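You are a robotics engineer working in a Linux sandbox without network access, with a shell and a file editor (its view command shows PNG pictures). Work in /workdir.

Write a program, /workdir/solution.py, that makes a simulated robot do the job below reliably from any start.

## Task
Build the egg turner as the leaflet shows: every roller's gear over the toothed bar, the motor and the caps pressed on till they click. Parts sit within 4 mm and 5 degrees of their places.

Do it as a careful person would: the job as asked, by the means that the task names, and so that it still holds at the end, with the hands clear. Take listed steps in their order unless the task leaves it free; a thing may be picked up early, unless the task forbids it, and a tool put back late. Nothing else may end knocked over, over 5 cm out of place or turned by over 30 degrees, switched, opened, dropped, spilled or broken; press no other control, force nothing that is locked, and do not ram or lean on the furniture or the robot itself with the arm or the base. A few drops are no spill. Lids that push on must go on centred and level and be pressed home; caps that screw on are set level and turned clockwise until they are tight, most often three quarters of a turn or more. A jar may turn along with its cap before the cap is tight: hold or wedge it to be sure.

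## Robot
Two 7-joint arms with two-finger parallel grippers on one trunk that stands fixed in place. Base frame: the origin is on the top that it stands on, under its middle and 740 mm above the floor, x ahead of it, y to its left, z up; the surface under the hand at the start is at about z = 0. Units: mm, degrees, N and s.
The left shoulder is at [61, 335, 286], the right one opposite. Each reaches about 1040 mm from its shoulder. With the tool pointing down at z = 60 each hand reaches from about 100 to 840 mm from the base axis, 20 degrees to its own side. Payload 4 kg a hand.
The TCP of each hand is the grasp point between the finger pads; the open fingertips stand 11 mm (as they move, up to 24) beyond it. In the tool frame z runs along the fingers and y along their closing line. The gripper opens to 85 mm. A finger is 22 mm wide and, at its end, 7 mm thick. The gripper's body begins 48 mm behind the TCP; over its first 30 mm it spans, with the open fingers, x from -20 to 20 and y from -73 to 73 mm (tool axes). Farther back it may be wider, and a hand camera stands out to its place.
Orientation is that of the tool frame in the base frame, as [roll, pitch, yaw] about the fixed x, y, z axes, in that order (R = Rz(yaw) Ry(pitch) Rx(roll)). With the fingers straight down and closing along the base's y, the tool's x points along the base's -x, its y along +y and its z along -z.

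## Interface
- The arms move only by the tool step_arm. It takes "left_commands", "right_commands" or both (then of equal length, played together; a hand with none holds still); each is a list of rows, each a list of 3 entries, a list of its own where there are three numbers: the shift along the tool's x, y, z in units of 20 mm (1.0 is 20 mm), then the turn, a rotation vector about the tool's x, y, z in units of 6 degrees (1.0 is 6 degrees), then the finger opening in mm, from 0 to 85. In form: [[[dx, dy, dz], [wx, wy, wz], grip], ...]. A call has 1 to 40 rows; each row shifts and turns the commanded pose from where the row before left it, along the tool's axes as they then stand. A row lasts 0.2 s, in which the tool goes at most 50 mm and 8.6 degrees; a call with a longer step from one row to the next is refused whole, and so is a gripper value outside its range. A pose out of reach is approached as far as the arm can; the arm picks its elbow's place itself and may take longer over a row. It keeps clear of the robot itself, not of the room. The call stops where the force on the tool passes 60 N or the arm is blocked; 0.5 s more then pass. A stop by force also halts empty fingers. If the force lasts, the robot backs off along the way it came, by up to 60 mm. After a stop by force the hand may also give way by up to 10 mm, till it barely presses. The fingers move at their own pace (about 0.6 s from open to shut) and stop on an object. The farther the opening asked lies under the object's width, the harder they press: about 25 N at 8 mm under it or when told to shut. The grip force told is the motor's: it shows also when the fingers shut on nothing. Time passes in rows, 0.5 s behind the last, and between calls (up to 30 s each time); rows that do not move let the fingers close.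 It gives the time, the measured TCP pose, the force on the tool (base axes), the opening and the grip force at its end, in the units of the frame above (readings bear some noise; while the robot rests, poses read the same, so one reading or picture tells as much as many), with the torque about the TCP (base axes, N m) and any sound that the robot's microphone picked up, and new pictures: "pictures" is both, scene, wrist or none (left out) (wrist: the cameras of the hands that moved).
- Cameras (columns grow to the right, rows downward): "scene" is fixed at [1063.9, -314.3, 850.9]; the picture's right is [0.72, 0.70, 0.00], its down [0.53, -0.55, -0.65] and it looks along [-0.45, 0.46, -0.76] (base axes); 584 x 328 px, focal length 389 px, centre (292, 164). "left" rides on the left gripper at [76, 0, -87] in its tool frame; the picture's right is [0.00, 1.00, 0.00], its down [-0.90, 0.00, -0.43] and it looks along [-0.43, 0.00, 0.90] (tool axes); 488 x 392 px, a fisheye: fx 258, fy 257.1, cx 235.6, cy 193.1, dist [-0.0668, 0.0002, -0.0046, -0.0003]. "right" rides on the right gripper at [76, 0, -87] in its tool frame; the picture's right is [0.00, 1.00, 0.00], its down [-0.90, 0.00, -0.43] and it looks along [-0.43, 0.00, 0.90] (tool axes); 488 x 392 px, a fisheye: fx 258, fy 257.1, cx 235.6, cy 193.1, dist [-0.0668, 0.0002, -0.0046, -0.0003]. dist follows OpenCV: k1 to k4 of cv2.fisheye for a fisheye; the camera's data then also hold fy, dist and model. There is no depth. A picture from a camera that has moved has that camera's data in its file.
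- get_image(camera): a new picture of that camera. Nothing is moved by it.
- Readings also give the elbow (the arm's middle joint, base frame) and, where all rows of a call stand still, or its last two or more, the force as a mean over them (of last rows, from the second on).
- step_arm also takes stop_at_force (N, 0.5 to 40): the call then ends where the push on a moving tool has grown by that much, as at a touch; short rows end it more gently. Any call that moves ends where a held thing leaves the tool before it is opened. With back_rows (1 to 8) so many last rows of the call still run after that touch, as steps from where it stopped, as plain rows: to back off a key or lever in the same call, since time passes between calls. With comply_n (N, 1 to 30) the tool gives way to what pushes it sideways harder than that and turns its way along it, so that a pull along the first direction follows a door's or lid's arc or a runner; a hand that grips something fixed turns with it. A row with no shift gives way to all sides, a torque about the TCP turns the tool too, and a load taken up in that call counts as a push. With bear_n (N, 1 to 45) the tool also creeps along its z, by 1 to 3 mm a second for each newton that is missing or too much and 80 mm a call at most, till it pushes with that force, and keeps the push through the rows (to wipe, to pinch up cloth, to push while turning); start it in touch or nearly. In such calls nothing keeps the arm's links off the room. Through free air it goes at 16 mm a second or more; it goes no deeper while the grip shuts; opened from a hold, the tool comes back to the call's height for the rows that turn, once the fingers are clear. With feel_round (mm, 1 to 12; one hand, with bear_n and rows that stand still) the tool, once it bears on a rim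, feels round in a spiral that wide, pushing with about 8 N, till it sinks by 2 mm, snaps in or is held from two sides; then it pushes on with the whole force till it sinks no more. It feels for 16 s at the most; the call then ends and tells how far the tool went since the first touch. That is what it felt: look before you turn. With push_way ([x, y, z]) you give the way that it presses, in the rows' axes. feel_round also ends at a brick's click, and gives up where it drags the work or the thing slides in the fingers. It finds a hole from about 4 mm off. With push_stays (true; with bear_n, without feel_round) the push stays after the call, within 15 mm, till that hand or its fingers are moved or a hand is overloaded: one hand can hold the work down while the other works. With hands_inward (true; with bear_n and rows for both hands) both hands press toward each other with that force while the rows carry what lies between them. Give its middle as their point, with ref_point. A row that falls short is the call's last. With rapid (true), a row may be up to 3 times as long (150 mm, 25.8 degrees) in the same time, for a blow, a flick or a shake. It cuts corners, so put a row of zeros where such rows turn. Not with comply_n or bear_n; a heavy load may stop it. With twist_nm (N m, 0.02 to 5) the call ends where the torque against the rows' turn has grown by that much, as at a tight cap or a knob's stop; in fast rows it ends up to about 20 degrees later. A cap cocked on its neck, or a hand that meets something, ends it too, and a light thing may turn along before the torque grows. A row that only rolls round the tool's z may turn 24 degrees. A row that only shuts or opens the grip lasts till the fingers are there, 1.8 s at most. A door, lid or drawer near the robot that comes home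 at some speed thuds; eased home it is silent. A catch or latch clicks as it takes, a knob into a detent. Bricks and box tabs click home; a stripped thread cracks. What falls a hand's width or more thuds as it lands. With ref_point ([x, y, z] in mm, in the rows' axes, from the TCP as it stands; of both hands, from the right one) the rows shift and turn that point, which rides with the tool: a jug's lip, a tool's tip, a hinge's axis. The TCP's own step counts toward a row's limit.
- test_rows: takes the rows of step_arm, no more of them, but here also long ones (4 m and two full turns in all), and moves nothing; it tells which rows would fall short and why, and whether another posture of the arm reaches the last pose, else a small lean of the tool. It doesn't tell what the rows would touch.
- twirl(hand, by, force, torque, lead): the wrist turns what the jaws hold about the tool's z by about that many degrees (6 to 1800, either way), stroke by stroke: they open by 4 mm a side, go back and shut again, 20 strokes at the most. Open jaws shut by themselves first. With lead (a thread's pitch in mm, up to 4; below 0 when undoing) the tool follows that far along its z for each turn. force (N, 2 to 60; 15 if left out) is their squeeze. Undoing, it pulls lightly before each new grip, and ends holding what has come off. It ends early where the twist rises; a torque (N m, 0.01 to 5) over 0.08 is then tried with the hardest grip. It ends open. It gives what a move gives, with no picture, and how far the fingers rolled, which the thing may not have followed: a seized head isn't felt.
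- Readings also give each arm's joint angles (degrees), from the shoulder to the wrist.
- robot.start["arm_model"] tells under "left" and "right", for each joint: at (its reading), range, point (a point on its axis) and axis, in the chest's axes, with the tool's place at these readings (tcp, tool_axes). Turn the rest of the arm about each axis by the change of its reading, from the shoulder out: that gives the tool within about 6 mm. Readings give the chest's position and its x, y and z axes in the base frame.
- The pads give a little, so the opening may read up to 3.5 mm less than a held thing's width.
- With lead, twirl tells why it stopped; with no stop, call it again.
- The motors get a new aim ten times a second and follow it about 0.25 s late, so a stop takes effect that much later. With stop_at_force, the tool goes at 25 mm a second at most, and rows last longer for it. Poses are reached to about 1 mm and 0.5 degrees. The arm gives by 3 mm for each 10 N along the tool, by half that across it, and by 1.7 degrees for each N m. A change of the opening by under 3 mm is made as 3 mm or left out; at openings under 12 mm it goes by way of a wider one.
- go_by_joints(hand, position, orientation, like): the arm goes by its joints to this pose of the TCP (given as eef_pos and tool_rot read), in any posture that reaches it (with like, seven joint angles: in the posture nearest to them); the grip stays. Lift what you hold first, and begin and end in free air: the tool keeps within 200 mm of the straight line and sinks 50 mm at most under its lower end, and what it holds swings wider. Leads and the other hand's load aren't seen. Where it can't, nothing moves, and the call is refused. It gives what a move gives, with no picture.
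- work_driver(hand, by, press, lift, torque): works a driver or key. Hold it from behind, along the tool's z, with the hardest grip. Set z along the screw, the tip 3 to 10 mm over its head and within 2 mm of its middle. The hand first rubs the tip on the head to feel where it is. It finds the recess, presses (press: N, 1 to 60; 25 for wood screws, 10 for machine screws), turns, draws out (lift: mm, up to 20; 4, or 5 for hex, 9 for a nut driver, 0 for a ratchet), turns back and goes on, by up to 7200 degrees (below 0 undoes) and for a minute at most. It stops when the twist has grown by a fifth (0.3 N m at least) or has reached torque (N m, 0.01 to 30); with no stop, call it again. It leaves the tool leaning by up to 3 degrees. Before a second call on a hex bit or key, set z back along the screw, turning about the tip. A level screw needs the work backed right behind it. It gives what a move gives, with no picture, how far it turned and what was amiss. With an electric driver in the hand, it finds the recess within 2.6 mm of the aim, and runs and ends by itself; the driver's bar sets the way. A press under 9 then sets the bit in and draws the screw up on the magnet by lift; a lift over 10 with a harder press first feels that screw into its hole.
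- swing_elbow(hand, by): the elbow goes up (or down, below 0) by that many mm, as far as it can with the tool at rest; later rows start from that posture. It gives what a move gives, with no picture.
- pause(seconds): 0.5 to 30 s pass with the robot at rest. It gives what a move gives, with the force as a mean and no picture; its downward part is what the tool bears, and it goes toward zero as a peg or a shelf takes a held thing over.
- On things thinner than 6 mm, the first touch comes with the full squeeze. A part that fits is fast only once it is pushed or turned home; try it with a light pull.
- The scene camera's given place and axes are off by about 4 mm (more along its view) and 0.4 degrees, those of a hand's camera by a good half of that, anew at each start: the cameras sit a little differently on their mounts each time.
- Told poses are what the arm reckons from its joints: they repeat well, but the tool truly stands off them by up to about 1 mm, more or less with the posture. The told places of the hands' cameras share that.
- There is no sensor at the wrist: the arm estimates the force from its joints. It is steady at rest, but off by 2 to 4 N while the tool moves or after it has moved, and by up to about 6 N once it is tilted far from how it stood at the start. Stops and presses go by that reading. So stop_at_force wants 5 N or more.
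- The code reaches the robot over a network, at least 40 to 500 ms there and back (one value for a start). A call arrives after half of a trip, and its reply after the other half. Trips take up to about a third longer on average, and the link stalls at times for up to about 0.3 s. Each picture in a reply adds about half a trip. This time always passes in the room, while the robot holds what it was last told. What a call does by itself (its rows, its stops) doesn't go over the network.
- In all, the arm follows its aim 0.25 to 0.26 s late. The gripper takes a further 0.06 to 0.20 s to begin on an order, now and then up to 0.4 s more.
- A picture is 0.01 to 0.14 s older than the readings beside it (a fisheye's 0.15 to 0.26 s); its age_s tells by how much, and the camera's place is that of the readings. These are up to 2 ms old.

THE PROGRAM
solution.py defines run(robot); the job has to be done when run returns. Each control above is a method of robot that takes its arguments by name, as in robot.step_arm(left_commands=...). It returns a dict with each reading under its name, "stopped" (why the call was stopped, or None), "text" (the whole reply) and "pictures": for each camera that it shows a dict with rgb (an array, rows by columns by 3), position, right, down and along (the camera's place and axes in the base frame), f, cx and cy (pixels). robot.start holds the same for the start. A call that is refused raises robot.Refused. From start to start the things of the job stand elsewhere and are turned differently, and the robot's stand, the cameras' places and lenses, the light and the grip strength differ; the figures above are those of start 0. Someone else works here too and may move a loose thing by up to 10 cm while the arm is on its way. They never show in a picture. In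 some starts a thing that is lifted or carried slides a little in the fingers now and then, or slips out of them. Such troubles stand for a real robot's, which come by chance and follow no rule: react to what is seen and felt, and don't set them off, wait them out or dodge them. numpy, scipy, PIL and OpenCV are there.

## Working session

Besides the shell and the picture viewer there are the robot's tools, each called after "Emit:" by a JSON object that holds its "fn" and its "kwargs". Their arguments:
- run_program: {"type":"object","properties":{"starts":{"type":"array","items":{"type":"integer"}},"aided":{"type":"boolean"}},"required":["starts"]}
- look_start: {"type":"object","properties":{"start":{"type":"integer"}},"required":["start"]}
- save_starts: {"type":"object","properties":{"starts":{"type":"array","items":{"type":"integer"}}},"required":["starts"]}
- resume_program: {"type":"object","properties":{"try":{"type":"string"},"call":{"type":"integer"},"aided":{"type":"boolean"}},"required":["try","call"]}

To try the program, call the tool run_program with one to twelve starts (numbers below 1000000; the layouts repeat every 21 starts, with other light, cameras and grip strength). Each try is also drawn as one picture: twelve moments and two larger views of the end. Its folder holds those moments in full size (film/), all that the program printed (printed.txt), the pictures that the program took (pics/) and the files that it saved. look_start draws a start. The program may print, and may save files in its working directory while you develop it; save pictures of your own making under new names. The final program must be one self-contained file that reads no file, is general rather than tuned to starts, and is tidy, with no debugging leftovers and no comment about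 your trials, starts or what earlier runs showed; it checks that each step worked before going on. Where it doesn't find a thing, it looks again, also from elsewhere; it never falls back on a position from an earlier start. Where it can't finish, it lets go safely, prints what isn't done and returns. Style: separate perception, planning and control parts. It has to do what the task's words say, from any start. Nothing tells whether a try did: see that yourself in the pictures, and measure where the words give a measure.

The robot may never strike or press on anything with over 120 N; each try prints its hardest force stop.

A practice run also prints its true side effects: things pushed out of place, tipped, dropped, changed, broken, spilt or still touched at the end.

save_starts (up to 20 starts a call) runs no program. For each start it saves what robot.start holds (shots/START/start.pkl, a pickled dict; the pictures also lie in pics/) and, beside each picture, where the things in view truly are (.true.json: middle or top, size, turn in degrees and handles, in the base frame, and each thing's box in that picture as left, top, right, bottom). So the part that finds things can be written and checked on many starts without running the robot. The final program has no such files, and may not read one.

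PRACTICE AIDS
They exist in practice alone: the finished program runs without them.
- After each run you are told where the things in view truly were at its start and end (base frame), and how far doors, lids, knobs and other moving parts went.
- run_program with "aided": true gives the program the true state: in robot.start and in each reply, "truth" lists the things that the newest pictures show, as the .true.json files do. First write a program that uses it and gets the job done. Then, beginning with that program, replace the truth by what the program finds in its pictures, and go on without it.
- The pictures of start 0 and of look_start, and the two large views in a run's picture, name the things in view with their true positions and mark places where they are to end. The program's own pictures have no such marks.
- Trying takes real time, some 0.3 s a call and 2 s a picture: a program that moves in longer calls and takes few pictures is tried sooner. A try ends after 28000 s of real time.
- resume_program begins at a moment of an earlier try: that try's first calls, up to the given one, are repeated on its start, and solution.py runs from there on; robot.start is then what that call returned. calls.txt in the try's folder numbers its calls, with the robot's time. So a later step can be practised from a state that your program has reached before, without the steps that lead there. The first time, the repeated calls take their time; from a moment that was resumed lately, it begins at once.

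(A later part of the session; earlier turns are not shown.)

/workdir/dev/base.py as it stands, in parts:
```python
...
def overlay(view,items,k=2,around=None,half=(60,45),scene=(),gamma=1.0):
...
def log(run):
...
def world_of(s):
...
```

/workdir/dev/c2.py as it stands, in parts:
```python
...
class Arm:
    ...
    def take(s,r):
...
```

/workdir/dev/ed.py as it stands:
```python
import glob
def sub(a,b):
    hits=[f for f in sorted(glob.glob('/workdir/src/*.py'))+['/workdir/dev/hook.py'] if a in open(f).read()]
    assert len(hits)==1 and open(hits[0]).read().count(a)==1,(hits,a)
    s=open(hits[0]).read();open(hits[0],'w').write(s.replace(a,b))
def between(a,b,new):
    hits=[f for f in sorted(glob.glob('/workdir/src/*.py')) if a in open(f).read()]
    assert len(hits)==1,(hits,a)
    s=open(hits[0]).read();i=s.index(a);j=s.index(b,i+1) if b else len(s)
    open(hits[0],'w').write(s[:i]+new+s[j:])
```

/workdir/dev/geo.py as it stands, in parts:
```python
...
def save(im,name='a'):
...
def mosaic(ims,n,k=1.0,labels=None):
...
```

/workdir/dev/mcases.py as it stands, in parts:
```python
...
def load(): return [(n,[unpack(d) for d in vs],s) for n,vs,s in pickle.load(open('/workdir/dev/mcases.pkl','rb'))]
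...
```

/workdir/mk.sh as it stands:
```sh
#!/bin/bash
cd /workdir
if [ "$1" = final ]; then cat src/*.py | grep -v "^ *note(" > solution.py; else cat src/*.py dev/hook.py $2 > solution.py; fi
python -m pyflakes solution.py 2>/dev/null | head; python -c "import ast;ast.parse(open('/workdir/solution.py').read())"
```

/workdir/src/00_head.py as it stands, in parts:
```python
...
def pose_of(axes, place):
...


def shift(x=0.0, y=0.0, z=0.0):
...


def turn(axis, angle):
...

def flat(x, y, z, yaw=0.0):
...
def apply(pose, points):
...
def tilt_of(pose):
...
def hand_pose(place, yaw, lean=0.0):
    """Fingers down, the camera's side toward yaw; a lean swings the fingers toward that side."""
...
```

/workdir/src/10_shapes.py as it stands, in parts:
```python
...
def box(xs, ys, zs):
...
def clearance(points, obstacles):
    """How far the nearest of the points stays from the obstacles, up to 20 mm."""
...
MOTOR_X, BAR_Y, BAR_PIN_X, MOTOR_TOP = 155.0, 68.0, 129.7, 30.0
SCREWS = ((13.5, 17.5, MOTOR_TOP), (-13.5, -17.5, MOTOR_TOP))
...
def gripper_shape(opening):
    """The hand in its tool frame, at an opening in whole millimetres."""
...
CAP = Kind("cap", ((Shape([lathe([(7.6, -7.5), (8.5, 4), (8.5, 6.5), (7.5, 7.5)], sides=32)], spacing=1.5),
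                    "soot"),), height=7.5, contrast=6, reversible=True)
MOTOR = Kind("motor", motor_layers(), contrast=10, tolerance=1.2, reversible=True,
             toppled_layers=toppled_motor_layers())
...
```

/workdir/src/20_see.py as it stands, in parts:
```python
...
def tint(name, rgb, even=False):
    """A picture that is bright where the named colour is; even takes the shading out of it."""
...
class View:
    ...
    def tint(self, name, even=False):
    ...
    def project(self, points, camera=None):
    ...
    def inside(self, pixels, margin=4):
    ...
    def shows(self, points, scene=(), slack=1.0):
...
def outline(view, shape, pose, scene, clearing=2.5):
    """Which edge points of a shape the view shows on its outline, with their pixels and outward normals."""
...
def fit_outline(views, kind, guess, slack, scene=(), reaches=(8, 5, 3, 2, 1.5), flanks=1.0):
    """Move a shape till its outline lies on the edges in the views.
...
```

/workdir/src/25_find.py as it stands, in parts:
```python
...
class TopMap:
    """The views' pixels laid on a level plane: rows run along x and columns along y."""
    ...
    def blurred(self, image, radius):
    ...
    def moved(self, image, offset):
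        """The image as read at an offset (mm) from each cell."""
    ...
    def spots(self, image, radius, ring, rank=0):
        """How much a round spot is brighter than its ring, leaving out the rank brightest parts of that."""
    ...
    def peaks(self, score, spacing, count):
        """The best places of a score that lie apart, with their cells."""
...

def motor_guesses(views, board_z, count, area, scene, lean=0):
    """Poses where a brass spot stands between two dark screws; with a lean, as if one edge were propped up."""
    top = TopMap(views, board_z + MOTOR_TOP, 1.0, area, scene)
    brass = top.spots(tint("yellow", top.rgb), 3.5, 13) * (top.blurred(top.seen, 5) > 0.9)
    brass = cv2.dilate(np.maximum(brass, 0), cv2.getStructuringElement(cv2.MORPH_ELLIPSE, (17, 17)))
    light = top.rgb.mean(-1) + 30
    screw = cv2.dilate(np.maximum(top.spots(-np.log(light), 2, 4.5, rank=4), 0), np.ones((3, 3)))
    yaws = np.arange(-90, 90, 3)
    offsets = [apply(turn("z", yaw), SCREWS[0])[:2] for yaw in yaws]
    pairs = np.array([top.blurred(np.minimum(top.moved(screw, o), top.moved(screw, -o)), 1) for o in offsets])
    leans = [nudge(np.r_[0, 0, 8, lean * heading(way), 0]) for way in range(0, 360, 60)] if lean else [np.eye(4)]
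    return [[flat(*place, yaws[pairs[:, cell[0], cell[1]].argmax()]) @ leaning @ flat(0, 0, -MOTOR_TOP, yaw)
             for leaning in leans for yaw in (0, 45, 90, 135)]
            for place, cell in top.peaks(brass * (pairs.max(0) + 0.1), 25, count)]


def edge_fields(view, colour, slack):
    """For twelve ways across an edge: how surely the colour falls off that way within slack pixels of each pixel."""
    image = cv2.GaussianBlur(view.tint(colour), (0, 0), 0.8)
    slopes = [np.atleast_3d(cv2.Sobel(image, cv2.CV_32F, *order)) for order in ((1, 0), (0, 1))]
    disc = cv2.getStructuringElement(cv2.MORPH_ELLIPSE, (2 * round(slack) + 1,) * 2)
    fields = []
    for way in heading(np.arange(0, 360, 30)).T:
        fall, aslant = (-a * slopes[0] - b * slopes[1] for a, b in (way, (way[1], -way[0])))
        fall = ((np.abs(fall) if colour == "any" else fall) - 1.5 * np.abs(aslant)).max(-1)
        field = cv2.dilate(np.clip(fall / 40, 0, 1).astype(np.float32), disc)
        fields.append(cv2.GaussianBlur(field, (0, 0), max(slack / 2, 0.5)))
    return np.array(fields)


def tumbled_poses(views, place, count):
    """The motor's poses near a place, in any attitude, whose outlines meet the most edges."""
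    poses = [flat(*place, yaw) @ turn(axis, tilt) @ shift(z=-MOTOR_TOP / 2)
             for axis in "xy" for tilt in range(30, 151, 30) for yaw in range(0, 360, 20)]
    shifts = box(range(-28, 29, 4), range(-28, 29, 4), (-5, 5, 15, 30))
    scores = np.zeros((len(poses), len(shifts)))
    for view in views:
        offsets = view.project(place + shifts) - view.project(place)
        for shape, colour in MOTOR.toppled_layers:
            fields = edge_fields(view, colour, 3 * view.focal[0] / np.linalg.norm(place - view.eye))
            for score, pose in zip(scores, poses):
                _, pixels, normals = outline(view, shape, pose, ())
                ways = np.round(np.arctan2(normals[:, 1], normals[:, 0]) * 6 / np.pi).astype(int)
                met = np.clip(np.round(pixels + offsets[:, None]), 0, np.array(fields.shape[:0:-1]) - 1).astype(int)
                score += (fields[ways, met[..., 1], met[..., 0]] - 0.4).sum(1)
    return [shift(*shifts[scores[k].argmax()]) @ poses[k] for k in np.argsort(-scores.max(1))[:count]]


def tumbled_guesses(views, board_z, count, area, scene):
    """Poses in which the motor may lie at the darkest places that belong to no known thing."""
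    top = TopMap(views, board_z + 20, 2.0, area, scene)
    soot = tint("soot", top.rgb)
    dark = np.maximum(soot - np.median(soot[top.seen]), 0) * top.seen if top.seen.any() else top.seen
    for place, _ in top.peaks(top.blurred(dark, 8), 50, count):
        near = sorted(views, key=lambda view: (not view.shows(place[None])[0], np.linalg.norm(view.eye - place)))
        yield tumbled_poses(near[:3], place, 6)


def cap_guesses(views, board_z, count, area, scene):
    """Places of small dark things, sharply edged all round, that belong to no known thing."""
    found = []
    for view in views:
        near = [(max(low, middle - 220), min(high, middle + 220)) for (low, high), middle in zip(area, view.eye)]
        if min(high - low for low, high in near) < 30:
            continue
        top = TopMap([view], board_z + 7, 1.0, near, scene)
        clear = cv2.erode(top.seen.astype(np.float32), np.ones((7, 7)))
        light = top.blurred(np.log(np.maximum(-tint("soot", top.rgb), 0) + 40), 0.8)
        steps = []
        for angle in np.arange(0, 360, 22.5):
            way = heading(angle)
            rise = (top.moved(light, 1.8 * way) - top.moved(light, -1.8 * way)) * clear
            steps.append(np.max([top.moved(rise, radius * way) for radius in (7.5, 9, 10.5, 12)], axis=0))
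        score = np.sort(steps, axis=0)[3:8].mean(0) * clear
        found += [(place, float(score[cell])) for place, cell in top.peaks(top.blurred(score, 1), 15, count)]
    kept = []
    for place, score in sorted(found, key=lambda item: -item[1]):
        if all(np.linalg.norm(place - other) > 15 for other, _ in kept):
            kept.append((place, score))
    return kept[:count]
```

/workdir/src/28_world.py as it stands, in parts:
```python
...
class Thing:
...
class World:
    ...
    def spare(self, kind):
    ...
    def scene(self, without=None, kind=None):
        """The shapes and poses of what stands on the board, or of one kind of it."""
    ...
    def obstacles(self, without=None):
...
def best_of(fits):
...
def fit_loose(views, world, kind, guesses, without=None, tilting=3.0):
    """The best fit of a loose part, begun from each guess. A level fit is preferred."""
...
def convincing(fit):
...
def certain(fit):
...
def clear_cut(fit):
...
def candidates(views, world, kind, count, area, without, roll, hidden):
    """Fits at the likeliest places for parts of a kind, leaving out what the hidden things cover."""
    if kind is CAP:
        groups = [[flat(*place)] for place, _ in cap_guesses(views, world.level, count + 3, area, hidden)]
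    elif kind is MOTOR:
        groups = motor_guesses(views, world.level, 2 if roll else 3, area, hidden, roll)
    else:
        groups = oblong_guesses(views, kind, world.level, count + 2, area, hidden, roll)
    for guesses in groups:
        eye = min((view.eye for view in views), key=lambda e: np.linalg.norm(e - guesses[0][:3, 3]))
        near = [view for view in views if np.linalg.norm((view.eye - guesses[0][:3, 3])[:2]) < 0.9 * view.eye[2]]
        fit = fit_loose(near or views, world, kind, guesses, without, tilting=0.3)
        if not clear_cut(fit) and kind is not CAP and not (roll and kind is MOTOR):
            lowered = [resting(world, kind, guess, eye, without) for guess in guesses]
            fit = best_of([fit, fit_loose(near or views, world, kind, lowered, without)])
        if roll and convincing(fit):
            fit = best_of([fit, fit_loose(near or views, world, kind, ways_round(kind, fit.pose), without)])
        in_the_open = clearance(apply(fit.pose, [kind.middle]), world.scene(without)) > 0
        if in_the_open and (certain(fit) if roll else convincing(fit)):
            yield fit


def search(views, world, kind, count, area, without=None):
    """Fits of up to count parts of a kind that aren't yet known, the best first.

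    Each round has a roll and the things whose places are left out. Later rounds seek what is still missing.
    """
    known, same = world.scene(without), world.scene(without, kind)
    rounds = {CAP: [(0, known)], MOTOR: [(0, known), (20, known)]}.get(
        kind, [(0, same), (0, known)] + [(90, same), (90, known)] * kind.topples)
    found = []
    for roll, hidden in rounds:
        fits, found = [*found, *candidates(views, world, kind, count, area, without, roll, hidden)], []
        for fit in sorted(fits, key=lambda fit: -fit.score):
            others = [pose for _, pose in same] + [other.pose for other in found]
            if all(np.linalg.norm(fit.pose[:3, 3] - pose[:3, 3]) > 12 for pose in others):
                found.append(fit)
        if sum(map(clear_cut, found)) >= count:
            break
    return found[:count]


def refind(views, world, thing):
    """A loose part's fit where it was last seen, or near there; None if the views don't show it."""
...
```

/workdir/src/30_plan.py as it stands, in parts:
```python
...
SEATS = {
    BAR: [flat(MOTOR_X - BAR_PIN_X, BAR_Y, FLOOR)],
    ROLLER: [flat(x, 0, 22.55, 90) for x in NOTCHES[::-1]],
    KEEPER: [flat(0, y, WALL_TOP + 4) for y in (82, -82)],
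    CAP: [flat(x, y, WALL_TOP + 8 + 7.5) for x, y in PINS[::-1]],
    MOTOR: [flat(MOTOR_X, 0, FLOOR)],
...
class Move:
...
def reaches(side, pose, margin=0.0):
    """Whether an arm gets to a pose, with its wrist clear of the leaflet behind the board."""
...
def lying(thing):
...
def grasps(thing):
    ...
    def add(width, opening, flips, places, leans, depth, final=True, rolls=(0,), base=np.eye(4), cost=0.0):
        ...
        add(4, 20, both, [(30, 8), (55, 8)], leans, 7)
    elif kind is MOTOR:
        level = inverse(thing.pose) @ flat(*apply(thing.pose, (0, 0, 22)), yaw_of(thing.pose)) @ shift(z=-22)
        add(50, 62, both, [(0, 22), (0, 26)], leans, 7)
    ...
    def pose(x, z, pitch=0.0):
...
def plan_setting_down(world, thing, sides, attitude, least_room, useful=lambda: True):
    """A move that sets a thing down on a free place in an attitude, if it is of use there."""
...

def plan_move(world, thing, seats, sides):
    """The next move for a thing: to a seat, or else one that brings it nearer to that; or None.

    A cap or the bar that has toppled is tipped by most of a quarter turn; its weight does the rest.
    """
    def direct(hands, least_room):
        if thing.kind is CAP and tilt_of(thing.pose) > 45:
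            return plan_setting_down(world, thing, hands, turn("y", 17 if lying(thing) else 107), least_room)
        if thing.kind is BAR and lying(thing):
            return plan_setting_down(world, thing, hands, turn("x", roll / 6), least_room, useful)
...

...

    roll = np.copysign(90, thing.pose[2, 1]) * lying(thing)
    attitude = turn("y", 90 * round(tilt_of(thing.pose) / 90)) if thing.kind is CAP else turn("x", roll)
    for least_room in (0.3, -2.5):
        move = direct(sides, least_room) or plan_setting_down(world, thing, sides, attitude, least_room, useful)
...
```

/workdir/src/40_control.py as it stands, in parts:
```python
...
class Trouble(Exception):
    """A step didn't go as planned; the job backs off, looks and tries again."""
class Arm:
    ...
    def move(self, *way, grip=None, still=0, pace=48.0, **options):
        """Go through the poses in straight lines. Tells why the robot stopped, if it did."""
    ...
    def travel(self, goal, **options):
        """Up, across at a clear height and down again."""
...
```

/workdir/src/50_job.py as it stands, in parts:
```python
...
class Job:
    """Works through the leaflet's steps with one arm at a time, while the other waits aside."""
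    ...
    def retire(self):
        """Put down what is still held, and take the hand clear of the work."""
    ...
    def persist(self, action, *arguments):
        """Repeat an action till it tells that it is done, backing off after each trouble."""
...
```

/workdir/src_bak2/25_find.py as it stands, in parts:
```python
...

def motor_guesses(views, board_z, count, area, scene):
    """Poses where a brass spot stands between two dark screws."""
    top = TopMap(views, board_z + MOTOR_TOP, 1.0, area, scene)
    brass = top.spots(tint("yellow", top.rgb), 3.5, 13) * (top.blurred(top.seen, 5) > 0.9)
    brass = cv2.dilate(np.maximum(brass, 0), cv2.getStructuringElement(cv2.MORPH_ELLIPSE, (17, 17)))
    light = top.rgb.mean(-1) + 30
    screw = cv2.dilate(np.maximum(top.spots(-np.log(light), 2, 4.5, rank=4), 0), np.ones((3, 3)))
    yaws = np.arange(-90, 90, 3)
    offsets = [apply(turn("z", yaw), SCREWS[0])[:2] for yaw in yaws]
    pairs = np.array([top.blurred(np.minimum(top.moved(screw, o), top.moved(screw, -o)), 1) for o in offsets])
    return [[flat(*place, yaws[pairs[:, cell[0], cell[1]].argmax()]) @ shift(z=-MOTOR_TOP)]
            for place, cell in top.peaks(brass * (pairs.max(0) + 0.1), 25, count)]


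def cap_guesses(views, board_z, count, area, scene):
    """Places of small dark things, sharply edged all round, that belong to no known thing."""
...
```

View /workdir/v/a.png

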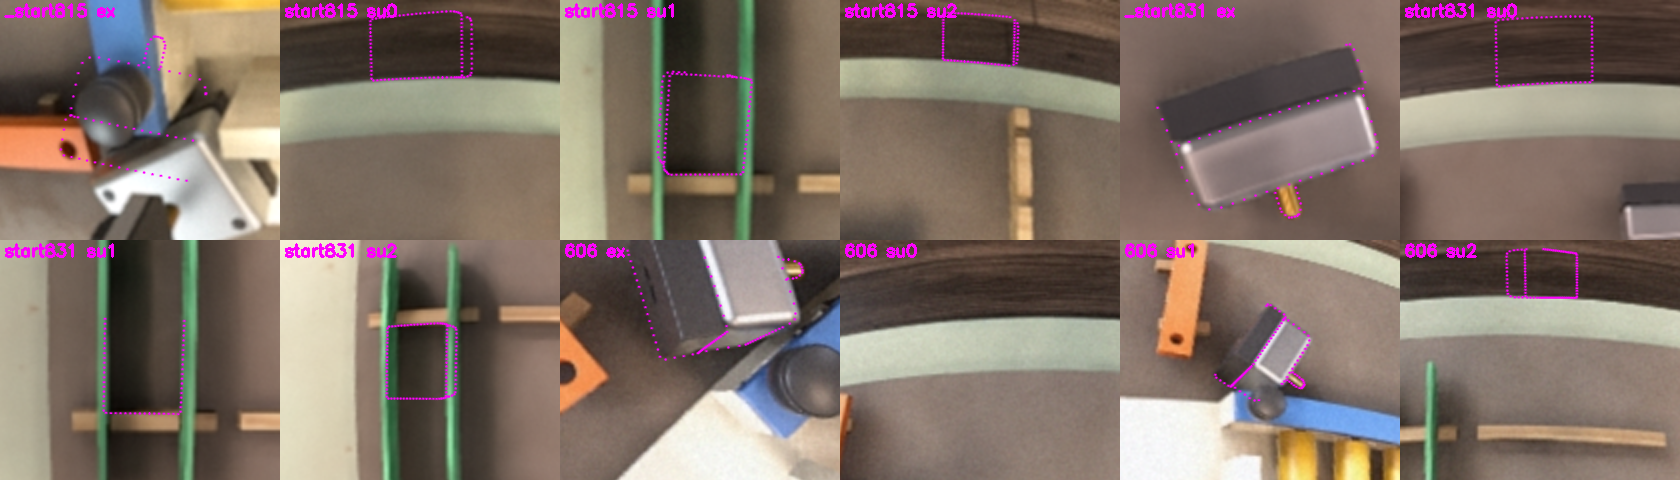

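```bash
cd /workdir/dev; cat > t.py <<'E'
from mcases import *
C=load();ims=[];lab=[]
def corner(views,z,area,scene):
    tot=0;cnt=0
    for view in views:
        top=TopMap([view],z,2.0,area,scene)
        clear=cv2.erode(top.seen.astype(np.float32),np.ones((5,5)))
        light=np.log(np.maximum(-tint('soot',top.rgb),0)+40)
        gx,gy=(np.clip(g,-.12,.12)*clear for g in np.gradient(light))
        xx,xy,yy=(top.blurred(a*b,12) for a,b in((gx,gx),(gx,gy),(gy,gy)))
        tot=tot+np.sqrt(np.maximum(xx*yy-xy*xy,0));cnt=cnt+top.blurred(clear,12)
    return top,tot/(cnt+.5)
for n,vs,st in C:
    if not any(s in n for s in sys.argv[1:]): continue
    w=world_of(st);m=w.spare(MOTOR)[0] if w.spare(MOTOR) else None
    area=w.area(m.pose[:3,3],150) if 'ex' in n and m else w.area()
    out=[]
    for sc in (w.scene(m),):
        top,s=corner(vs,w.level+20,area,sc);top.seen[:]=True
        pk=top.peaks(s,50,4);out.append([(np.round(p[:2]).astype(int).tolist(),round(float(s[c])*1e4,1)) for p,c in pk])
    print(n,out)
E
time python t.py 831 606 815 020_start108 020_start111 2029
```

```text
020_start108 ex [[([583, -52], 40.0), ([539, -76], 16.3), ([457, 24], 11.5), ([451, 154], 8.1)]]
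020_start108 su0 [[([587, -58], 31.8), ([529, 322], 21.0), ([539, -72], 16.8), ([451, 294], 15.1)]]
020_start108 su1 [[([527, 324], 29.8), ([567, -84], 27.0), ([591, -40], 19.9), ([489, -274], 12.0)]]
020_start108 su2 [[([531, 314], 29.4), ([587, -52], 27.2), ([551, -88], 20.7), ([721, 510], 16.4)]]
020_start111 ex [[([719, 294], 16.3), ([795, 258], 14.5), ([647, 308], 13.3), ([795, 328], 13.3)]]
020_start111 su0 [[([497, 356], 31.8), ([723, 292], 25.4), ([777, 376], 14.2), ([777, 540], 14.0)]]
020_start111 su1 [[([495, 356], 41.0), ([401, 348], 18.3), ([723, 290], 14.6), ([631, 308], 13.9)]]
020_start111 su2 [[([495, 356], 37.4), ([723, 294], 22.6), ([401, 344], 18.7), ([777, 628], 12.7)]]
020_start2029 ex [[([706, 263], 32.0), ([794, 281], 15.0), ([644, 289], 14.8), ([794, 73], 12.4)]]
020_start2029 su0 [[([497, 378], 40.6), ([705, 264], 27.5), ([779, 540], 14.9), ([659, 286], 13.5)]]
020_start2029 su1 [[([495, 374], 44.0), ([703, 264], 25.5), ([639, 294], 14.9), ([445, -60], 13.6)]]
020_start2029 su2 [[([495, 374], 40.8), ([705, 266], 27.5), ([639, 294], 14.0), ([779, 628], 13.5)]]
021_start2029 ex [[([794, 139], 38.8), ([748, 119], 35.0), ([754, 169], 15.5), ([784, 241], 14.3)]]
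030_start815 ex [[([401, 265], 37.2), ([401, 333], 35.4), ([633, 307], 25.1), ([421, 379], 9.9)]]
030_start815 su0 [[([631, 305], 32.9), ([401, 263], 29.9), ([401, 331], 21.1), ([777, 533], 13.6)]]
030_start815 su1 [[([401, 341], 29.5), ([401, 269], 24.9), ([635, 303], 19.2), ([725, -227], 10.0)]]
030_start815 su2 [[([633, 305], 26.1), ([401, 339], 25.4), ([401, 261], 19.9), ([775, 625], 11.6)]]
030_start831 ex [[([691, 104], 21.8), ([695, 154], 17.7), ([793, 92], 13.9), ([793, 210], 11.1)]]
030_start831 su0 [[([680, 127], 26.8), ([780, -279], 10.6), ([704, 171], 10.1), ([772, -205], 9.8)]]
030_start831 su1 [[([682, 129], 29.5), ([728, 109], 14.6), ([722, 159], 10.2), ([400, 49], 9.6)]]
030_start831 su2 [[([682, 127], 28.2), ([702, 173], 10.7), ([774, 627], 9.9), ([444, -223], 9.2)]]
606 ex [[([639, 243], 31.0), ([653, 291], 17.9), ([793, 377], 16.6), ([723, 285], 15.0)]]
606 su0 [[([632, 249], 34.6), ([646, 297], 16.3), ([400, 353], 13.8), ([724, 287], 12.6)]]
606 su1 [[([638, 245], 28.2), ([632, 295], 17.1), ([688, 249], 11.9), ([672, 561], 9.9)]]
606 su2 [[([630, 247], 35.6), ([644, 295], 14.6), ([722, 287], 14.3), ([680, 255], 12.8)]]
real	0m38.455s
user	0m59.084s
sys	0m0.394s
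```

```bash
cd /workdir/dev; cat > e.py <<'E'
from ed import *
between('def motor_guesses(','def edge_fields(','''def motor_guesses(views, board_z, count, area, scene):
    """Poses where a brass spot stands between two dark screws."""
    top = TopMap(views, board_z + MOTOR_TOP, 1.0, area, scene)
    brass = top.spots(tint("yellow", top.rgb), 3.5, 13) * (top.blurred(top.seen, 5) > 0.9)
    brass = cv2.dilate(np.maximum(brass, 0), cv2.getStructuringElement(cv2.MORPH_ELLIPSE, (17, 17)))
    light = top.rgb.mean(-1) + 30
    screw = cv2.dilate(np.maximum(top.spots(-np.log(light), 2, 4.5, rank=4), 0), np.ones((3, 3)))
    yaws = np.arange(-90, 90, 3)
    offsets = [apply(turn("z", yaw), SCREWS[0])[:2] for yaw in yaws]
    pairs = np.array([top.blurred(np.minimum(top.moved(screw, o), top.moved(screw, -o)), 1) for o in offsets])
    return [[flat(*place[:2], board_z, yaws[pairs[:, cell[0], cell[1]].argmax()] + yaw) for yaw in (0, 45, 90, 135)]
            for place, cell in top.peaks(brass * (pairs.max(0) + 0.1), 25, count)]


''')
between('def tumbled_poses(','def cap_guesses(','''def tumbled_poses(views, place, count):
    """The motor's poses near a place, in any attitude, whose outlines meet the most edges."""
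    attitudes = [turn("z", yaw) @ turn(axis, tilt)
                 for axis in "xy" for tilt in (10, 35, 60, 90, 120, 150) for yaw in range(0, 360, 20)]
    poses = [shift(*place) @ attitude @ shift(z=-MOTOR_TOP / 2) for attitude in attitudes]
    shifts = box(range(-32, 33, 4), range(-32, 33, 4), (-3, 7, 20, 35))
    scores = np.zeros((len(poses), len(shifts)))
    for view in views:
        offsets = np.round(view.project(place + shifts) - view.project(place)).astype(int)
        margin = np.abs(offsets).max()
        for shape, colour in MOTOR.toppled_layers:
            fields = edge_fields(view, colour, 3 * view.focal[0] / np.linalg.norm(place - view.eye)) - 0.4
            fields = np.pad(fields, ((0, 0), (margin, margin), (margin, margin)))
            for score, pose in zip(scores, poses):
                _, pixels, normals = outline(view, shape, pose, None)
                ways = np.round(np.arctan2(normals[:, 1], normals[:, 0]) * 6 / np.pi).astype(int) % 12
                cells = np.ravel_multi_index((ways, *(np.round(pixels[:, ::-1].T).astype(int) + margin)), fields.shape)
                score += fields.take(cells[:, None] + offsets @ (1, fields.shape[2])).sum(0)
    return [shift(*shifts[scores[k].argmax()]) @ poses[k] for k in np.argsort(-scores.max(1))[:count]]


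def tumbled_guesses(views, board_z, count, area, scene):
    """Poses in which the motor may lie where edges that belong to no known thing run in several ways."""
    corners, weight = 0.0, 0.5
    for view in views:
        top = TopMap([view], board_z + 20, 2.0, area, scene)
        clear = cv2.erode(top.seen.astype(np.float32), np.ones((5, 5)))
        light = np.log(np.maximum(-tint("soot", top.rgb), 0) + 40)
        x, y = (np.clip(slope, -0.12, 0.12) * clear for slope in np.gradient(light))
        xx, xy, yy = (top.blurred(product, 15) for product in (x * x, x * y, y * y))
        corners, weight = corners + np.sqrt(np.maximum(xx * yy - xy * xy, 0)), weight + top.blurred(clear, 15)
    top.seen[:] = True
    for place, _ in top.peaks(corners / weight, 60, count):
        near = sorted(views, key=lambda view: np.linalg.norm(view.eye - place))
        yield tumbled_poses([view for view in near if view.inside(view.project(place))][:3], place, 8)


''')
E
python e.py
cat > t.py <<'E'
from mcases import *
from multiprocessing import Pool
cv2.setNumThreads(1)
C=load()
sel=sys.argv[1:]
def one(k):
    n,vs,st=C[k]
    w=world_of(st);m=w.spare(MOTOR)[0] if w.spare(MOTOR) else None
    area=w.area(m.pose[:3,3],150) if 'ex' in n and m else w.area()
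    t=time.time();sc=w.scene(m);res=[]
    for g in tumbled_guesses(vs,w.level,3,area,sc):
        eye=g[0][:3,3];near=[v for v in vs if np.linalg.norm((v.eye-eye)[:2])<0.9*v.eye[2]] or vs
        fs=[fit_outline(near,MOTOR,p,(6,6,6,12,12,12),sc,(6,4,3,2,1.5)) for p in g]
        f=best_of(fs);res.append(f)
    print(n,'%.0fs'%(time.time()-t),' | '.join('%s t%d %.2f/%d c%.0f'%(np.round(apply(f.pose,(0,0,15))).astype(int),tilt_of(f.pose),f.support,f.seen,clearance(apply(f.pose,MOTOR.shape.skin),w.obstacles(m))) for f in res),flush=True)
    f=best_of(res);c=apply(f.pose,(0,0,15))
    v=min(vs,key=lambda v:(not v.shows(c[None])[0],np.linalg.norm(v.eye-c)))
    return overlay(v,[(s,f.pose) for s,_ in MOTOR.toppled_layers],k=2,around=c,half=(60,50)),n[-12:]
ks=[k for k,c in enumerate(C) if not sel or any(s in c[0] for s in sel)]
R=Pool(2).map(one,ks,1)
save(mosaic([r[0] for r in R],8,labels=[r[1] for r in R]))
E
OMP_NUM_THREADS=1 OPENBLAS_NUM_THREADS=1 timeout 570 python t.py
```

```text
020_start108 ex 14s [572 -64  29] t89 0.66/233 c-2 | [485  36  23] t63 0.56/130 c-8 | [569 -65  26] t90 0.47/266 c-5
020_start105 ex 14s [655 120  24] t0 0.84/325 c-1 | [689 321  33] t153 0.44/72 c-4 | [669 130  44] t11 0.29/303 c14
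020_start108 su1 11s [523 333  14] t13 0.33/375 c-7 | [573 -64  29] t89 0.67/129 c0 | [ 511 -269   28] t121 0.79/126 c-5
020_start108 su0 15s [572 -64  28] t89 0.70/297 c-1 | [527 299  43] t98 0.43/95 c-3 | [414 301  35] t9 0.76/41 c2
020_start108 su2 15s [498 317  21] t36 0.38/312 c-8 | [572 -63  28] t87 0.65/295 c-1 | [738 503  29] t162 0.67/159 c-5
020_start111 ex 13s [699 321  30] t67 0.31/289 c-5 | [814 276  19] t74 0.35/266 c-6 | [797 145  14] t89 0.38/330 c-15
020_start111 su0 13s [516 379  45] t63 0.57/161 c4 | [707 307  20] t48 0.46/261 c-11 | [790 346  25] t156 0.51/177 c-3
020_start111 su1 15s [490 375  28] t27 0.36/397 c-5 | [388 321  68] t4 0.73/147 c20 | [639 313  32] t40 0.43/212 c-5
020_start111 su2 15s [484 368  13] t33 0.44/243 c-14 | [706 296  21] t88 0.45/247 c-5 | [368 343  41] t1 0.74/223 c20
020_start2005 ex 15s [ 552 -101   25] t0 0.81/351 c0 | [ 552 -101   25] t0 0.82/351 c0 | [574 -85  35] t29 0.19/293 c0
020_start2029 ex 12s [705 294  12] t162 0.39/184 c-15 | [823 296  24] t49 0.53/133 c-5 | [613 286  18] t35 0.33/138 c-11
020_start2029 su0 11s [503 389  22] t61 0.55/148 c-10 | [703 295  31] t108 0.44/251 c-5 | [788 504  32] t153 0.58/117 c6
020_start2029 su1 14s [458 343  39] t155 0.43/271 c-1 | [693 295  28] t33 0.35/201 c-5 | [640 295  23] t3 0.32/248 c-4
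020_start2029 su2 16s [504 398  28] t104 0.41/220 c-5 | [705 290  27] t144 0.39/303 c-5 | [637 307  30] t13 0.31/394 c1
020_start2057 ex 9s [698 227  24] t1 0.79/239 c-1 | [651 322  66] t88 0.31/154 c18 | [791 115  36] t59 0.43/98 c5
021_start105 ex 16s [670  94  24] t0 0.84/311 c-1 | [671  93  24] t4 0.61/319 c-3 | [607  87  56] t57 0.29/268 c-7
021_start108 ex 13s [573 -55  29] t88 0.66/253 c-1 | [573 -55  29] t88 0.66/253 c-1 | [ 513 -124   32] t151 0.48/185 c-5
021_start108 su0 8s [574 -55  30] t89 0.62/147 c0 | [ 512 -268   29] t121 0.78/134 c-5 | [ 585 -268   26] t117 0.63/89 c-5
021_start108 su1 13s [574 -56  29] t88 0.64/251 c-0 | [737 503  28] t162 0.71/178 c-5 | [833 184  26] t58 0.85/102 c-3
021_start108 su2 14s [574 -55  29] t89 0.69/248 c0 | [575 -84  18] t150 0.33/240 c-7 | [859  46  24] t160 0.96/46 c-3
021_start2005 ex 10s [478 369  40] t44 0.40/97 c3 | [581 394  25] t2 0.69/258 c-1 | [581 394  25] t1 0.69/258 c-1
021_start2029 ex 9s [769 133  19] t12 0.90/252 c-2 | [769 133  19] t12 0.89/252 c-2 | [816 233  30] t121 0.51/114 c6
022_start301 ex 12s [683 224  25] t1 0.68/228 c-0 | [787 364  20] t61 0.58/101 c-6 | [786 324  22] t61 0.45/173 c-6
022_start304 ex 14s [ 554 -117   23] t2 0.76/263 c-3 | [593  46  32] t157 0.47/83 c-10 | [546 -70  39] t93 0.22/254 c-5
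022_start307 ex 16s [573 380  24] t0 0.78/392 c-1 | [503 515  28] t38 0.46/56 c-4 | [528 358  74] t116 0.26/168 c20
022_start310 ex 13s [734 170  26] t2 0.62/361 c-0 | [846 243  31] t165 0.68/101 c3 | [846 243  31] t165 0.68/101 c3
022_start313 ex 12s [723 174  25] t3 0.75/293 c-1 | [826 332  46] t80 0.47/103 c19 | [796 150  31] t91 0.41/172 c8
022_start316 ex 12s [695 195  23] t0 0.89/187 c-3 | [810 355  21] t159 0.35/239 c-6 | [781 347  49] t151 0.43/77 c20
030_start811 ex 12s [698 239  25] t1 0.67/244 c-1 | [793 360  51] t148 0.60/106 c20 | [633 215  69] t57 0.39/59 c1
030_start815 ex 14s [371 284  27] t4 0.69/212 c9 | [376 314  34] t3 0.63/265 c16 | [611 312  29] t1 0.83/323 c-1
030_start815 su0 17s [611 312  29] t1 0.86/250 c-1 | [408 296  65] t5 0.78/40 c5 | [412 297  62] t11 0.73/44 c1
030_start815 su1 15s [380 324  46] t11 0.72/157 c17 | [386 303  54] t4 0.75/151 c20 | [611 311  28] t3 0.89/391 c-1
030_start823 ex 10s [724 210  24] t1 0.75/218 c-1 | [786  68  41] t120 0.54/82 c12 | [725 206  27] t16 0.44/218 c-4
030_start815 su2 16s [373 346  36] t11 0.70/193 c16 | [611 311  28] t1 0.85/355 c-1 | [379 298  39] t87 0.62/170 c8
030_start827 ex 13s [690 246  25] t0 0.69/264 c1 | [798 358  15] t62 0.47/194 c-12 | [799 350  46] t10 0.48/109 c20
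030_start831 ex 13s [691 129  30] t89 0.82/253 c0 | [802  96  14] t118 0.40/210 c-12 | [805 249   0] t124 0.34/282 c-24
030_start831 su0 12s [691 129  29] t90 0.86/342 c-0 | [ 788 -306   33] t154 0.68/110 c6 | [ 788 -344   37] t154 0.53/93 c11
030_start831 su1 16s [691 128  29] t89 0.89/245 c-1 | [435  53  22] t158 0.52/63 c-8 | [461 -74  34] t126 0.47/160 c-5
030_start831 su2 12s [691 128  29] t90 0.90/394 c-0 | [782 594  32] t155 0.55/77 c5 | [ 781 -187   46] t147 0.60/193 c19
606 ex 13s [647 260  35] t88 0.66/321 c-0 | [789 399  48] t95 0.48/223 c20 | [714 289  12] t92 0.44/172 c-9
606 su0 11s [647 260  33] t88 0.76/260 c-1 | [648 267  33] t103 0.43/182 c-4 | [367 330  26] t147 0.94/17 c1
606 su1 9s [648 258  30] t88 0.95/86 c-5 | [661 278  33] t162 0.46/97 c-4 | [687 552  28] t162 0.71/121 c-5
606 su2 11s [647 260  34] t87 0.81/171 c-1 | [707 277   9] t130 0.43/128 c-15 | [637 286  69] t83 0.45/200 c-4
```

View /workdir/v/a.png

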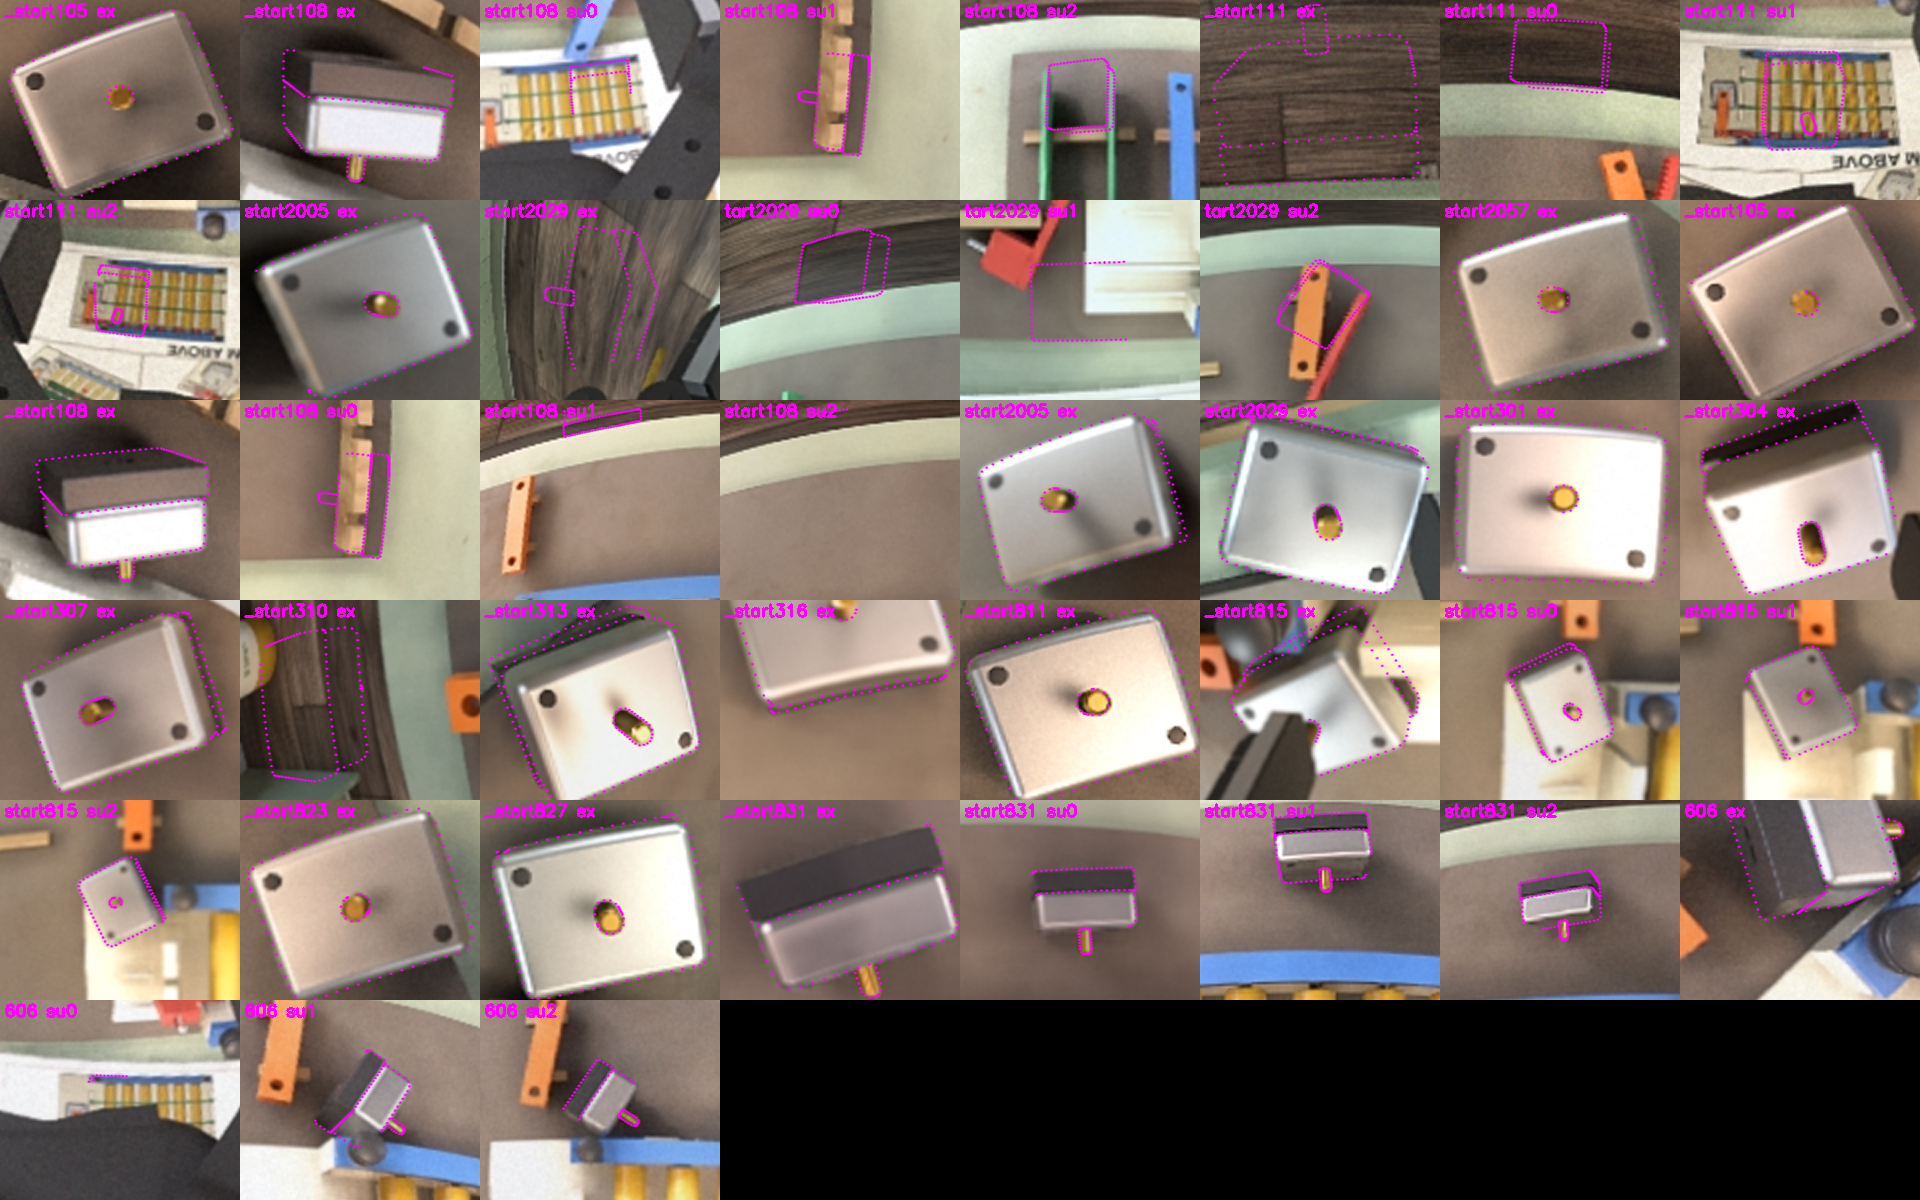

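```bash
cd /workdir/dev; cat > e.py <<'E'
from ed import *
sub('''        groups = motor_guesses(views, world.level, 2 if roll else 3, area, hidden, roll)
''','''        groups = motor_guesses(views, world.level, 3, area, hidden)
''')
sub('''        if not clear_cut(fit) and kind is not CAP and not (roll and kind is MOTOR):''','''        if not clear_cut(fit) and kind is not CAP:''')
sub('''def search(views, world, kind''','''def tumbled_motors(views, world, area, without):
    """Fits of the motor in any attitude that lie in the area, rest on something and cut into nothing."""
    for guesses in tumbled_guesses(views, world.level, 4, area, world.scene(without)):
        fit = fit_loose(views, world, MOTOR, guesses, without)
        within = (np.abs(fit.pose[:2, 3] - area.mean(1)) < np.ptp(area, axis=1) / 2).all()
        room = clearance(apply(fit.pose, MOTOR.shape.skin), world.obstacles(without))
        if convincing(fit) and fit.seen > 100 and within and abs(room) < 4:
            yield fit
            if certain(fit):
                return


def search(views, world, kind''')
sub('''    rounds = {CAP: [(0, known)], MOTOR: [(0, known), (20, known)]}.get(
        kind, [(0, same), (0, known)] + [(90, same), (90, known)] * kind.topples)
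''','''    rounds = [(0, same)] * (kind not in (CAP, MOTOR)) + [(0, known)] + [(90, same), (90, known)] * kind.topples
''')
sub('''            break
    return found[:count]
''','''            break
    if kind is MOTOR and not any(map(certain, found)):
        found = sorted([*found, *tumbled_motors(views, world, area, without)], key=lambda fit: -fit.score)
    return found[:count]
''')
sub('''    elif kind is MOTOR:
        level = inverse''','''    elif kind is MOTOR and tilt_of(thing.pose) > 45:
        size = np.array([40, 50, MOTOR_TOP])
        for closing in np.eye(3)[np.abs(thing.pose[2, :3]) < 0.6]:
            along = np.cross(closing, thing.pose[2, :3])
            along /= np.linalg.norm(along)
            up = np.cross(along, closing)
            places = [(x, np.abs(up) @ size / 2 - under) for x, under in ((0, 9), (0, 4), (8, 9), (-8, 9))]
            add(closing @ size, closing @ size + 12, both, places, leans + (30, -30, 45, -45), 7, final=False,
                base=pose_of(np.transpose([along, closing, up]), (0, 0, MOTOR_TOP / 2)))
    elif kind is MOTOR:
        level = inverse''')
sub('''def plan_move(world''','''def tipped(pose, tilt):
    """The attitude that is tilted by some angle over the same edge as a pose."""
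    x, y = pose[2, :2]
    return turn("x", np.copysign(tilt, y)) if abs(y) > abs(x) else turn("y", np.copysign(tilt, -x))


def plan_move(world''')
sub('''    A cap or the bar that has toppled is tipped by most of a quarter turn; its weight does the rest.''',
'''    A cap, the motor or the bar that has toppled is tipped by most of a quarter turn; its weight does the rest.''')
sub('''        if thing.kind is CAP and tilt_of(thing.pose) > 45:
            return plan_setting_down(world, thing, hands, turn("y", 17 if lying(thing) else 107), least_room)
''','''        if thing.kind in (CAP, MOTOR) and tilt_of(thing.pose) > 45:
            tilt = 17 if lying(thing) else 107 if thing.kind is CAP else 95
            return plan_setting_down(world, thing, hands, tipped(thing.pose, tilt), least_room)
''')
sub('''    attitude = turn("y", 90 * round(tilt_of(thing.pose) / 90)) if thing.kind is CAP else turn("x", roll)
''','''    quarters = round(tilt_of(thing.pose) / 90)
    attitude = tipped(thing.pose, 90 * quarters) if thing.kind in (CAP, MOTOR) else turn("x", roll)
''')
E
python e.py
cat > t.py <<'E'
from mcases import *
from multiprocessing import Pool
cv2.setNumThreads(1)
C=load()
sel=sys.argv[1:]
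def one(k):
    n,vs,st=C[k]
    w=world_of(st);m=w.spare(MOTOR)[0] if w.spare(MOTOR) else None
    t=time.time()
    if 'ex' in n and m: f=refind(vs,w,m)
    else:
        if m: w.loose.remove(m)
        f=(search(vs,w,MOTOR,1,w.area()) or [None])[0];m=Thing(MOTOR,None);w.loose.append(m)
    s='%s %.0fs '%(n,time.time()-t)
    if f:
        s+='%s t%d %.2f/%.2f/%d'%(np.round(apply(f.pose,(0,0,15))).astype(int),tilt_of(f.pose),f.support,f.ends,f.seen)
        m.pose=f.pose
        if tilt_of(f.pose)>45:
            t=time.time();mv=plan_move(w,m,SEATS[MOTOR],{'left':0,'right':1.5})
            s+=' plan %.0fs '%(time.time()-t)
            if mv: s+='%s w%d cost %.1f lean %d->%d goal %s t%d'%(mv.side,mv.grasp.width,mv.grasp.cost,180-tilt_of(m.pose@mv.grasp.hold),180-tilt_of(mv.goal@mv.grasp.hold),np.round(mv.goal[:3,3]),tilt_of(mv.goal))
    print(s,flush=True)
ks=[k for k,c in enumerate(C) if not sel or any(s in c[0] for s in sel)]
R=Pool(2).map(one,ks,1)
E
OMP_NUM_THREADS=1 OPENBLAS_NUM_THREADS=1 timeout 570 python t.py
```

```text
020_start105 ex 5s [655 120  24] t0 0.85/0.92/327
020_start108 su0 16s [572 -64  28] t89 0.71/0.69/307 plan 1s left w50 cost 0.0 lean 0->0 goal [631. 350.  30.] t89
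020_start108 ex 25s [572 -64  29] t89 0.66/0.73/234 plan 1s left w50 cost 0.0 lean 2->0 goal [631. 350.  30.] t89
020_start108 su1 27s [573 -64  29] t89 0.67/0.74/129 plan 0s left w50 cost 5.8 lean 30->42 goal [631. 350.  15.] t16
020_start108 su2 33s [572 -63  28] t86 0.66/0.67/296 plan 0s left w50 cost 3.5 lean 20->49 goal [631. 350.  15.] t16
020_start111 ex 23s 
020_start111 su0 30s [791 344  28] t153 0.57/0.76/197 plan 0s left w40 cost 2.5 lean 26->44 goal [581. 400.  38.] t95
020_start111 su1 31s 
020_start2005 ex 6s [ 552 -101   25] t0 0.81/0.84/351
020_start111 su2 33s 
020_start2029 ex 25s 
020_start2029 su0 29s 
020_start2029 su1 30s 
020_start2057 ex 4s [699 227  24] t0 0.76/0.96/239
021_start105 ex 7s [670  94  24] t0 0.82/0.90/311
020_start2029 su2 33s 
021_start108 ex 24s [573 -55  29] t88 0.67/0.71/254 plan 1s left w50 cost 2.0 lean 1->1 goal [630. 370.  29.] t89
021_start108 su0 22s 
021_start108 su1 25s [574 -56  29] t88 0.64/0.65/251 plan 1s left w50 cost 2.0 lean 0->1 goal [630. 370.  29.] t89
021_start108 su2 27s [574 -55  29] t89 0.68/0.74/239 plan 1s left w50 cost 2.0 lean 1->0 goal [630. 370.  29.] t89
021_start2029 ex 5s [769 133  19] t12 0.90/0.91/252
021_start2005 ex 18s [581 394  25] t1 0.69/0.79/258
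022_start304 ex 7s [ 553 -116   23] t0 0.73/0.68/264
022_start307 ex 7s [573 380  24] t0 0.76/0.82/393
022_start301 ex 23s [683 224  25] t0 0.68/0.78/228
022_start313 ex 7s [723 174  25] t3 0.75/0.75/293
022_start316 ex 5s [695 195  22] t0 0.87/0.97/189
022_start310 ex 26s 
030_start811 ex 21s [698 240  25] t0 0.66/0.67/251
030_start815 ex 21s [611 312  29] t0 0.83/0.90/325
030_start815 su0 16s [611 312  29] t0 0.79/0.80/348
030_start815 su2 10s [611 312  28] t0 0.86/0.92/359
030_start823 ex 3s [724 210  24] t0 0.74/0.77/210
030_start815 su1 23s [611 311  28] t0 0.86/0.93/393
030_start831 ex 12s [691 129  30] t89 0.82/0.80/253 plan 0s left w50 cost 3.8 lean 30->42 goal [ 580. -121.   16.] t16
030_start827 ex 24s [690 246  25] t0 0.69/0.78/264
030_start831 su0 20s [691 129  29] t90 0.86/0.86/342 plan 0s left w50 cost 3.8 lean 30->43 goal [ 580. -121.   16.] t16
030_start831 su1 17s [691 128  29] t89 0.89/0.89/357 plan 0s left w50 cost 3.8 lean 30->42 goal [ 580. -121.   16.] t16
030_start831 su2 21s [691 128  30] t90 0.88/0.88/504 plan 0s left w50 cost 3.8 lean 30->43 goal [ 580. -121.   16.] t16
606 ex 26s 
606 su0 12s [647 260  33] t89 0.77/0.82/252 plan 1s left w30 cost 0.0 lean 0->0 goal [ 550. -121.   35.] t89
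606 su1 10s [647 260  34] t89 0.93/0.92/122 plan 1s left w30 cost 0.0 lean 0->0 goal [ 550. -121.   35.] t89
606 su2 12s [647 260  35] t89 0.84/0.94/170 plan 1s left w30 cost 0.0 lean 0->0 goal [ 550. -121.   35.] t89
```

```bash
cd /workdir; cat > dev/motor_hook.py <<'E'


# ---- dev: motor alone, tipped out of the fingers several times ----
_M=dict(rng=None,left=5)
_pick0=Job.pick
def _pk2(s,move,views):
    print('  MOTOR tilt %.0f up %s final %s w %d'%(tilt_of(move.thing.pose),np.round(move.thing.pose[2,:3],1),move.seat is not None,move.grasp.width))
    _pick0(s,move,views)
    arm=s.active
    if _M['rng'] is None: _M['rng']=np.random.default_rng(int(abs(arm.robot.start['left_eef_pos'][0])*10+abs(arm.robot.start['right_eef_pos'][1])*1000)+5)
    rng=_M['rng']
    if _M['left']>0 and (move.seat is not None or rng.random()<0.25):
        _M['left']-=1
        for _ in range(500):
            x,y=[(rng.uniform(-110,90),rng.uniform(-145,-115)),(rng.uniform(140,215),rng.uniform(-100,60))][int(rng.random()<0.4)]
            place=apply(s.world.frame,(x,y,rng.uniform(70,95)))
            hand=hand_pose(place,rng.uniform(-100,100))@turn(rng.choice(['x','y']),rng.choice([-1,1])*rng.uniform(40,50))
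            pts=apply(hand,gripper_shape(70).skin)
            if reaches(arm.side,hand) and clearance(pts,s.world.obstacles())>8 and clearance(apply(hand@s.hold,MOTOR.shape.skin),s.world.obstacles())>5: break
        arm.travel(hand);arm.move(grip=70,still=3);arm.move(grip=0,still=1)
        print('  DROP motor',np.round(place),'tilt %.0f'%tilt_of(hand@s.hold))
        raise Trouble('dropped')
Job.pick=_pk2
def _mrun(s):
    try:
        s.persist(s.get_ready)
        global TROUBLES_PER_STEP,MOVES_PER_STEP
        TROUBLES_PER_STEP,MOVES_PER_STEP=16,50
        s.persist(s.advance,MOTOR);print('MOTOR DONE')
    except Trouble as t: print('GAVE UP',t)
    finally: s.retire()
Job.run=_mrun
E
./mk.sh dev dev/motor_hook.py
```

```text
(no output)
```

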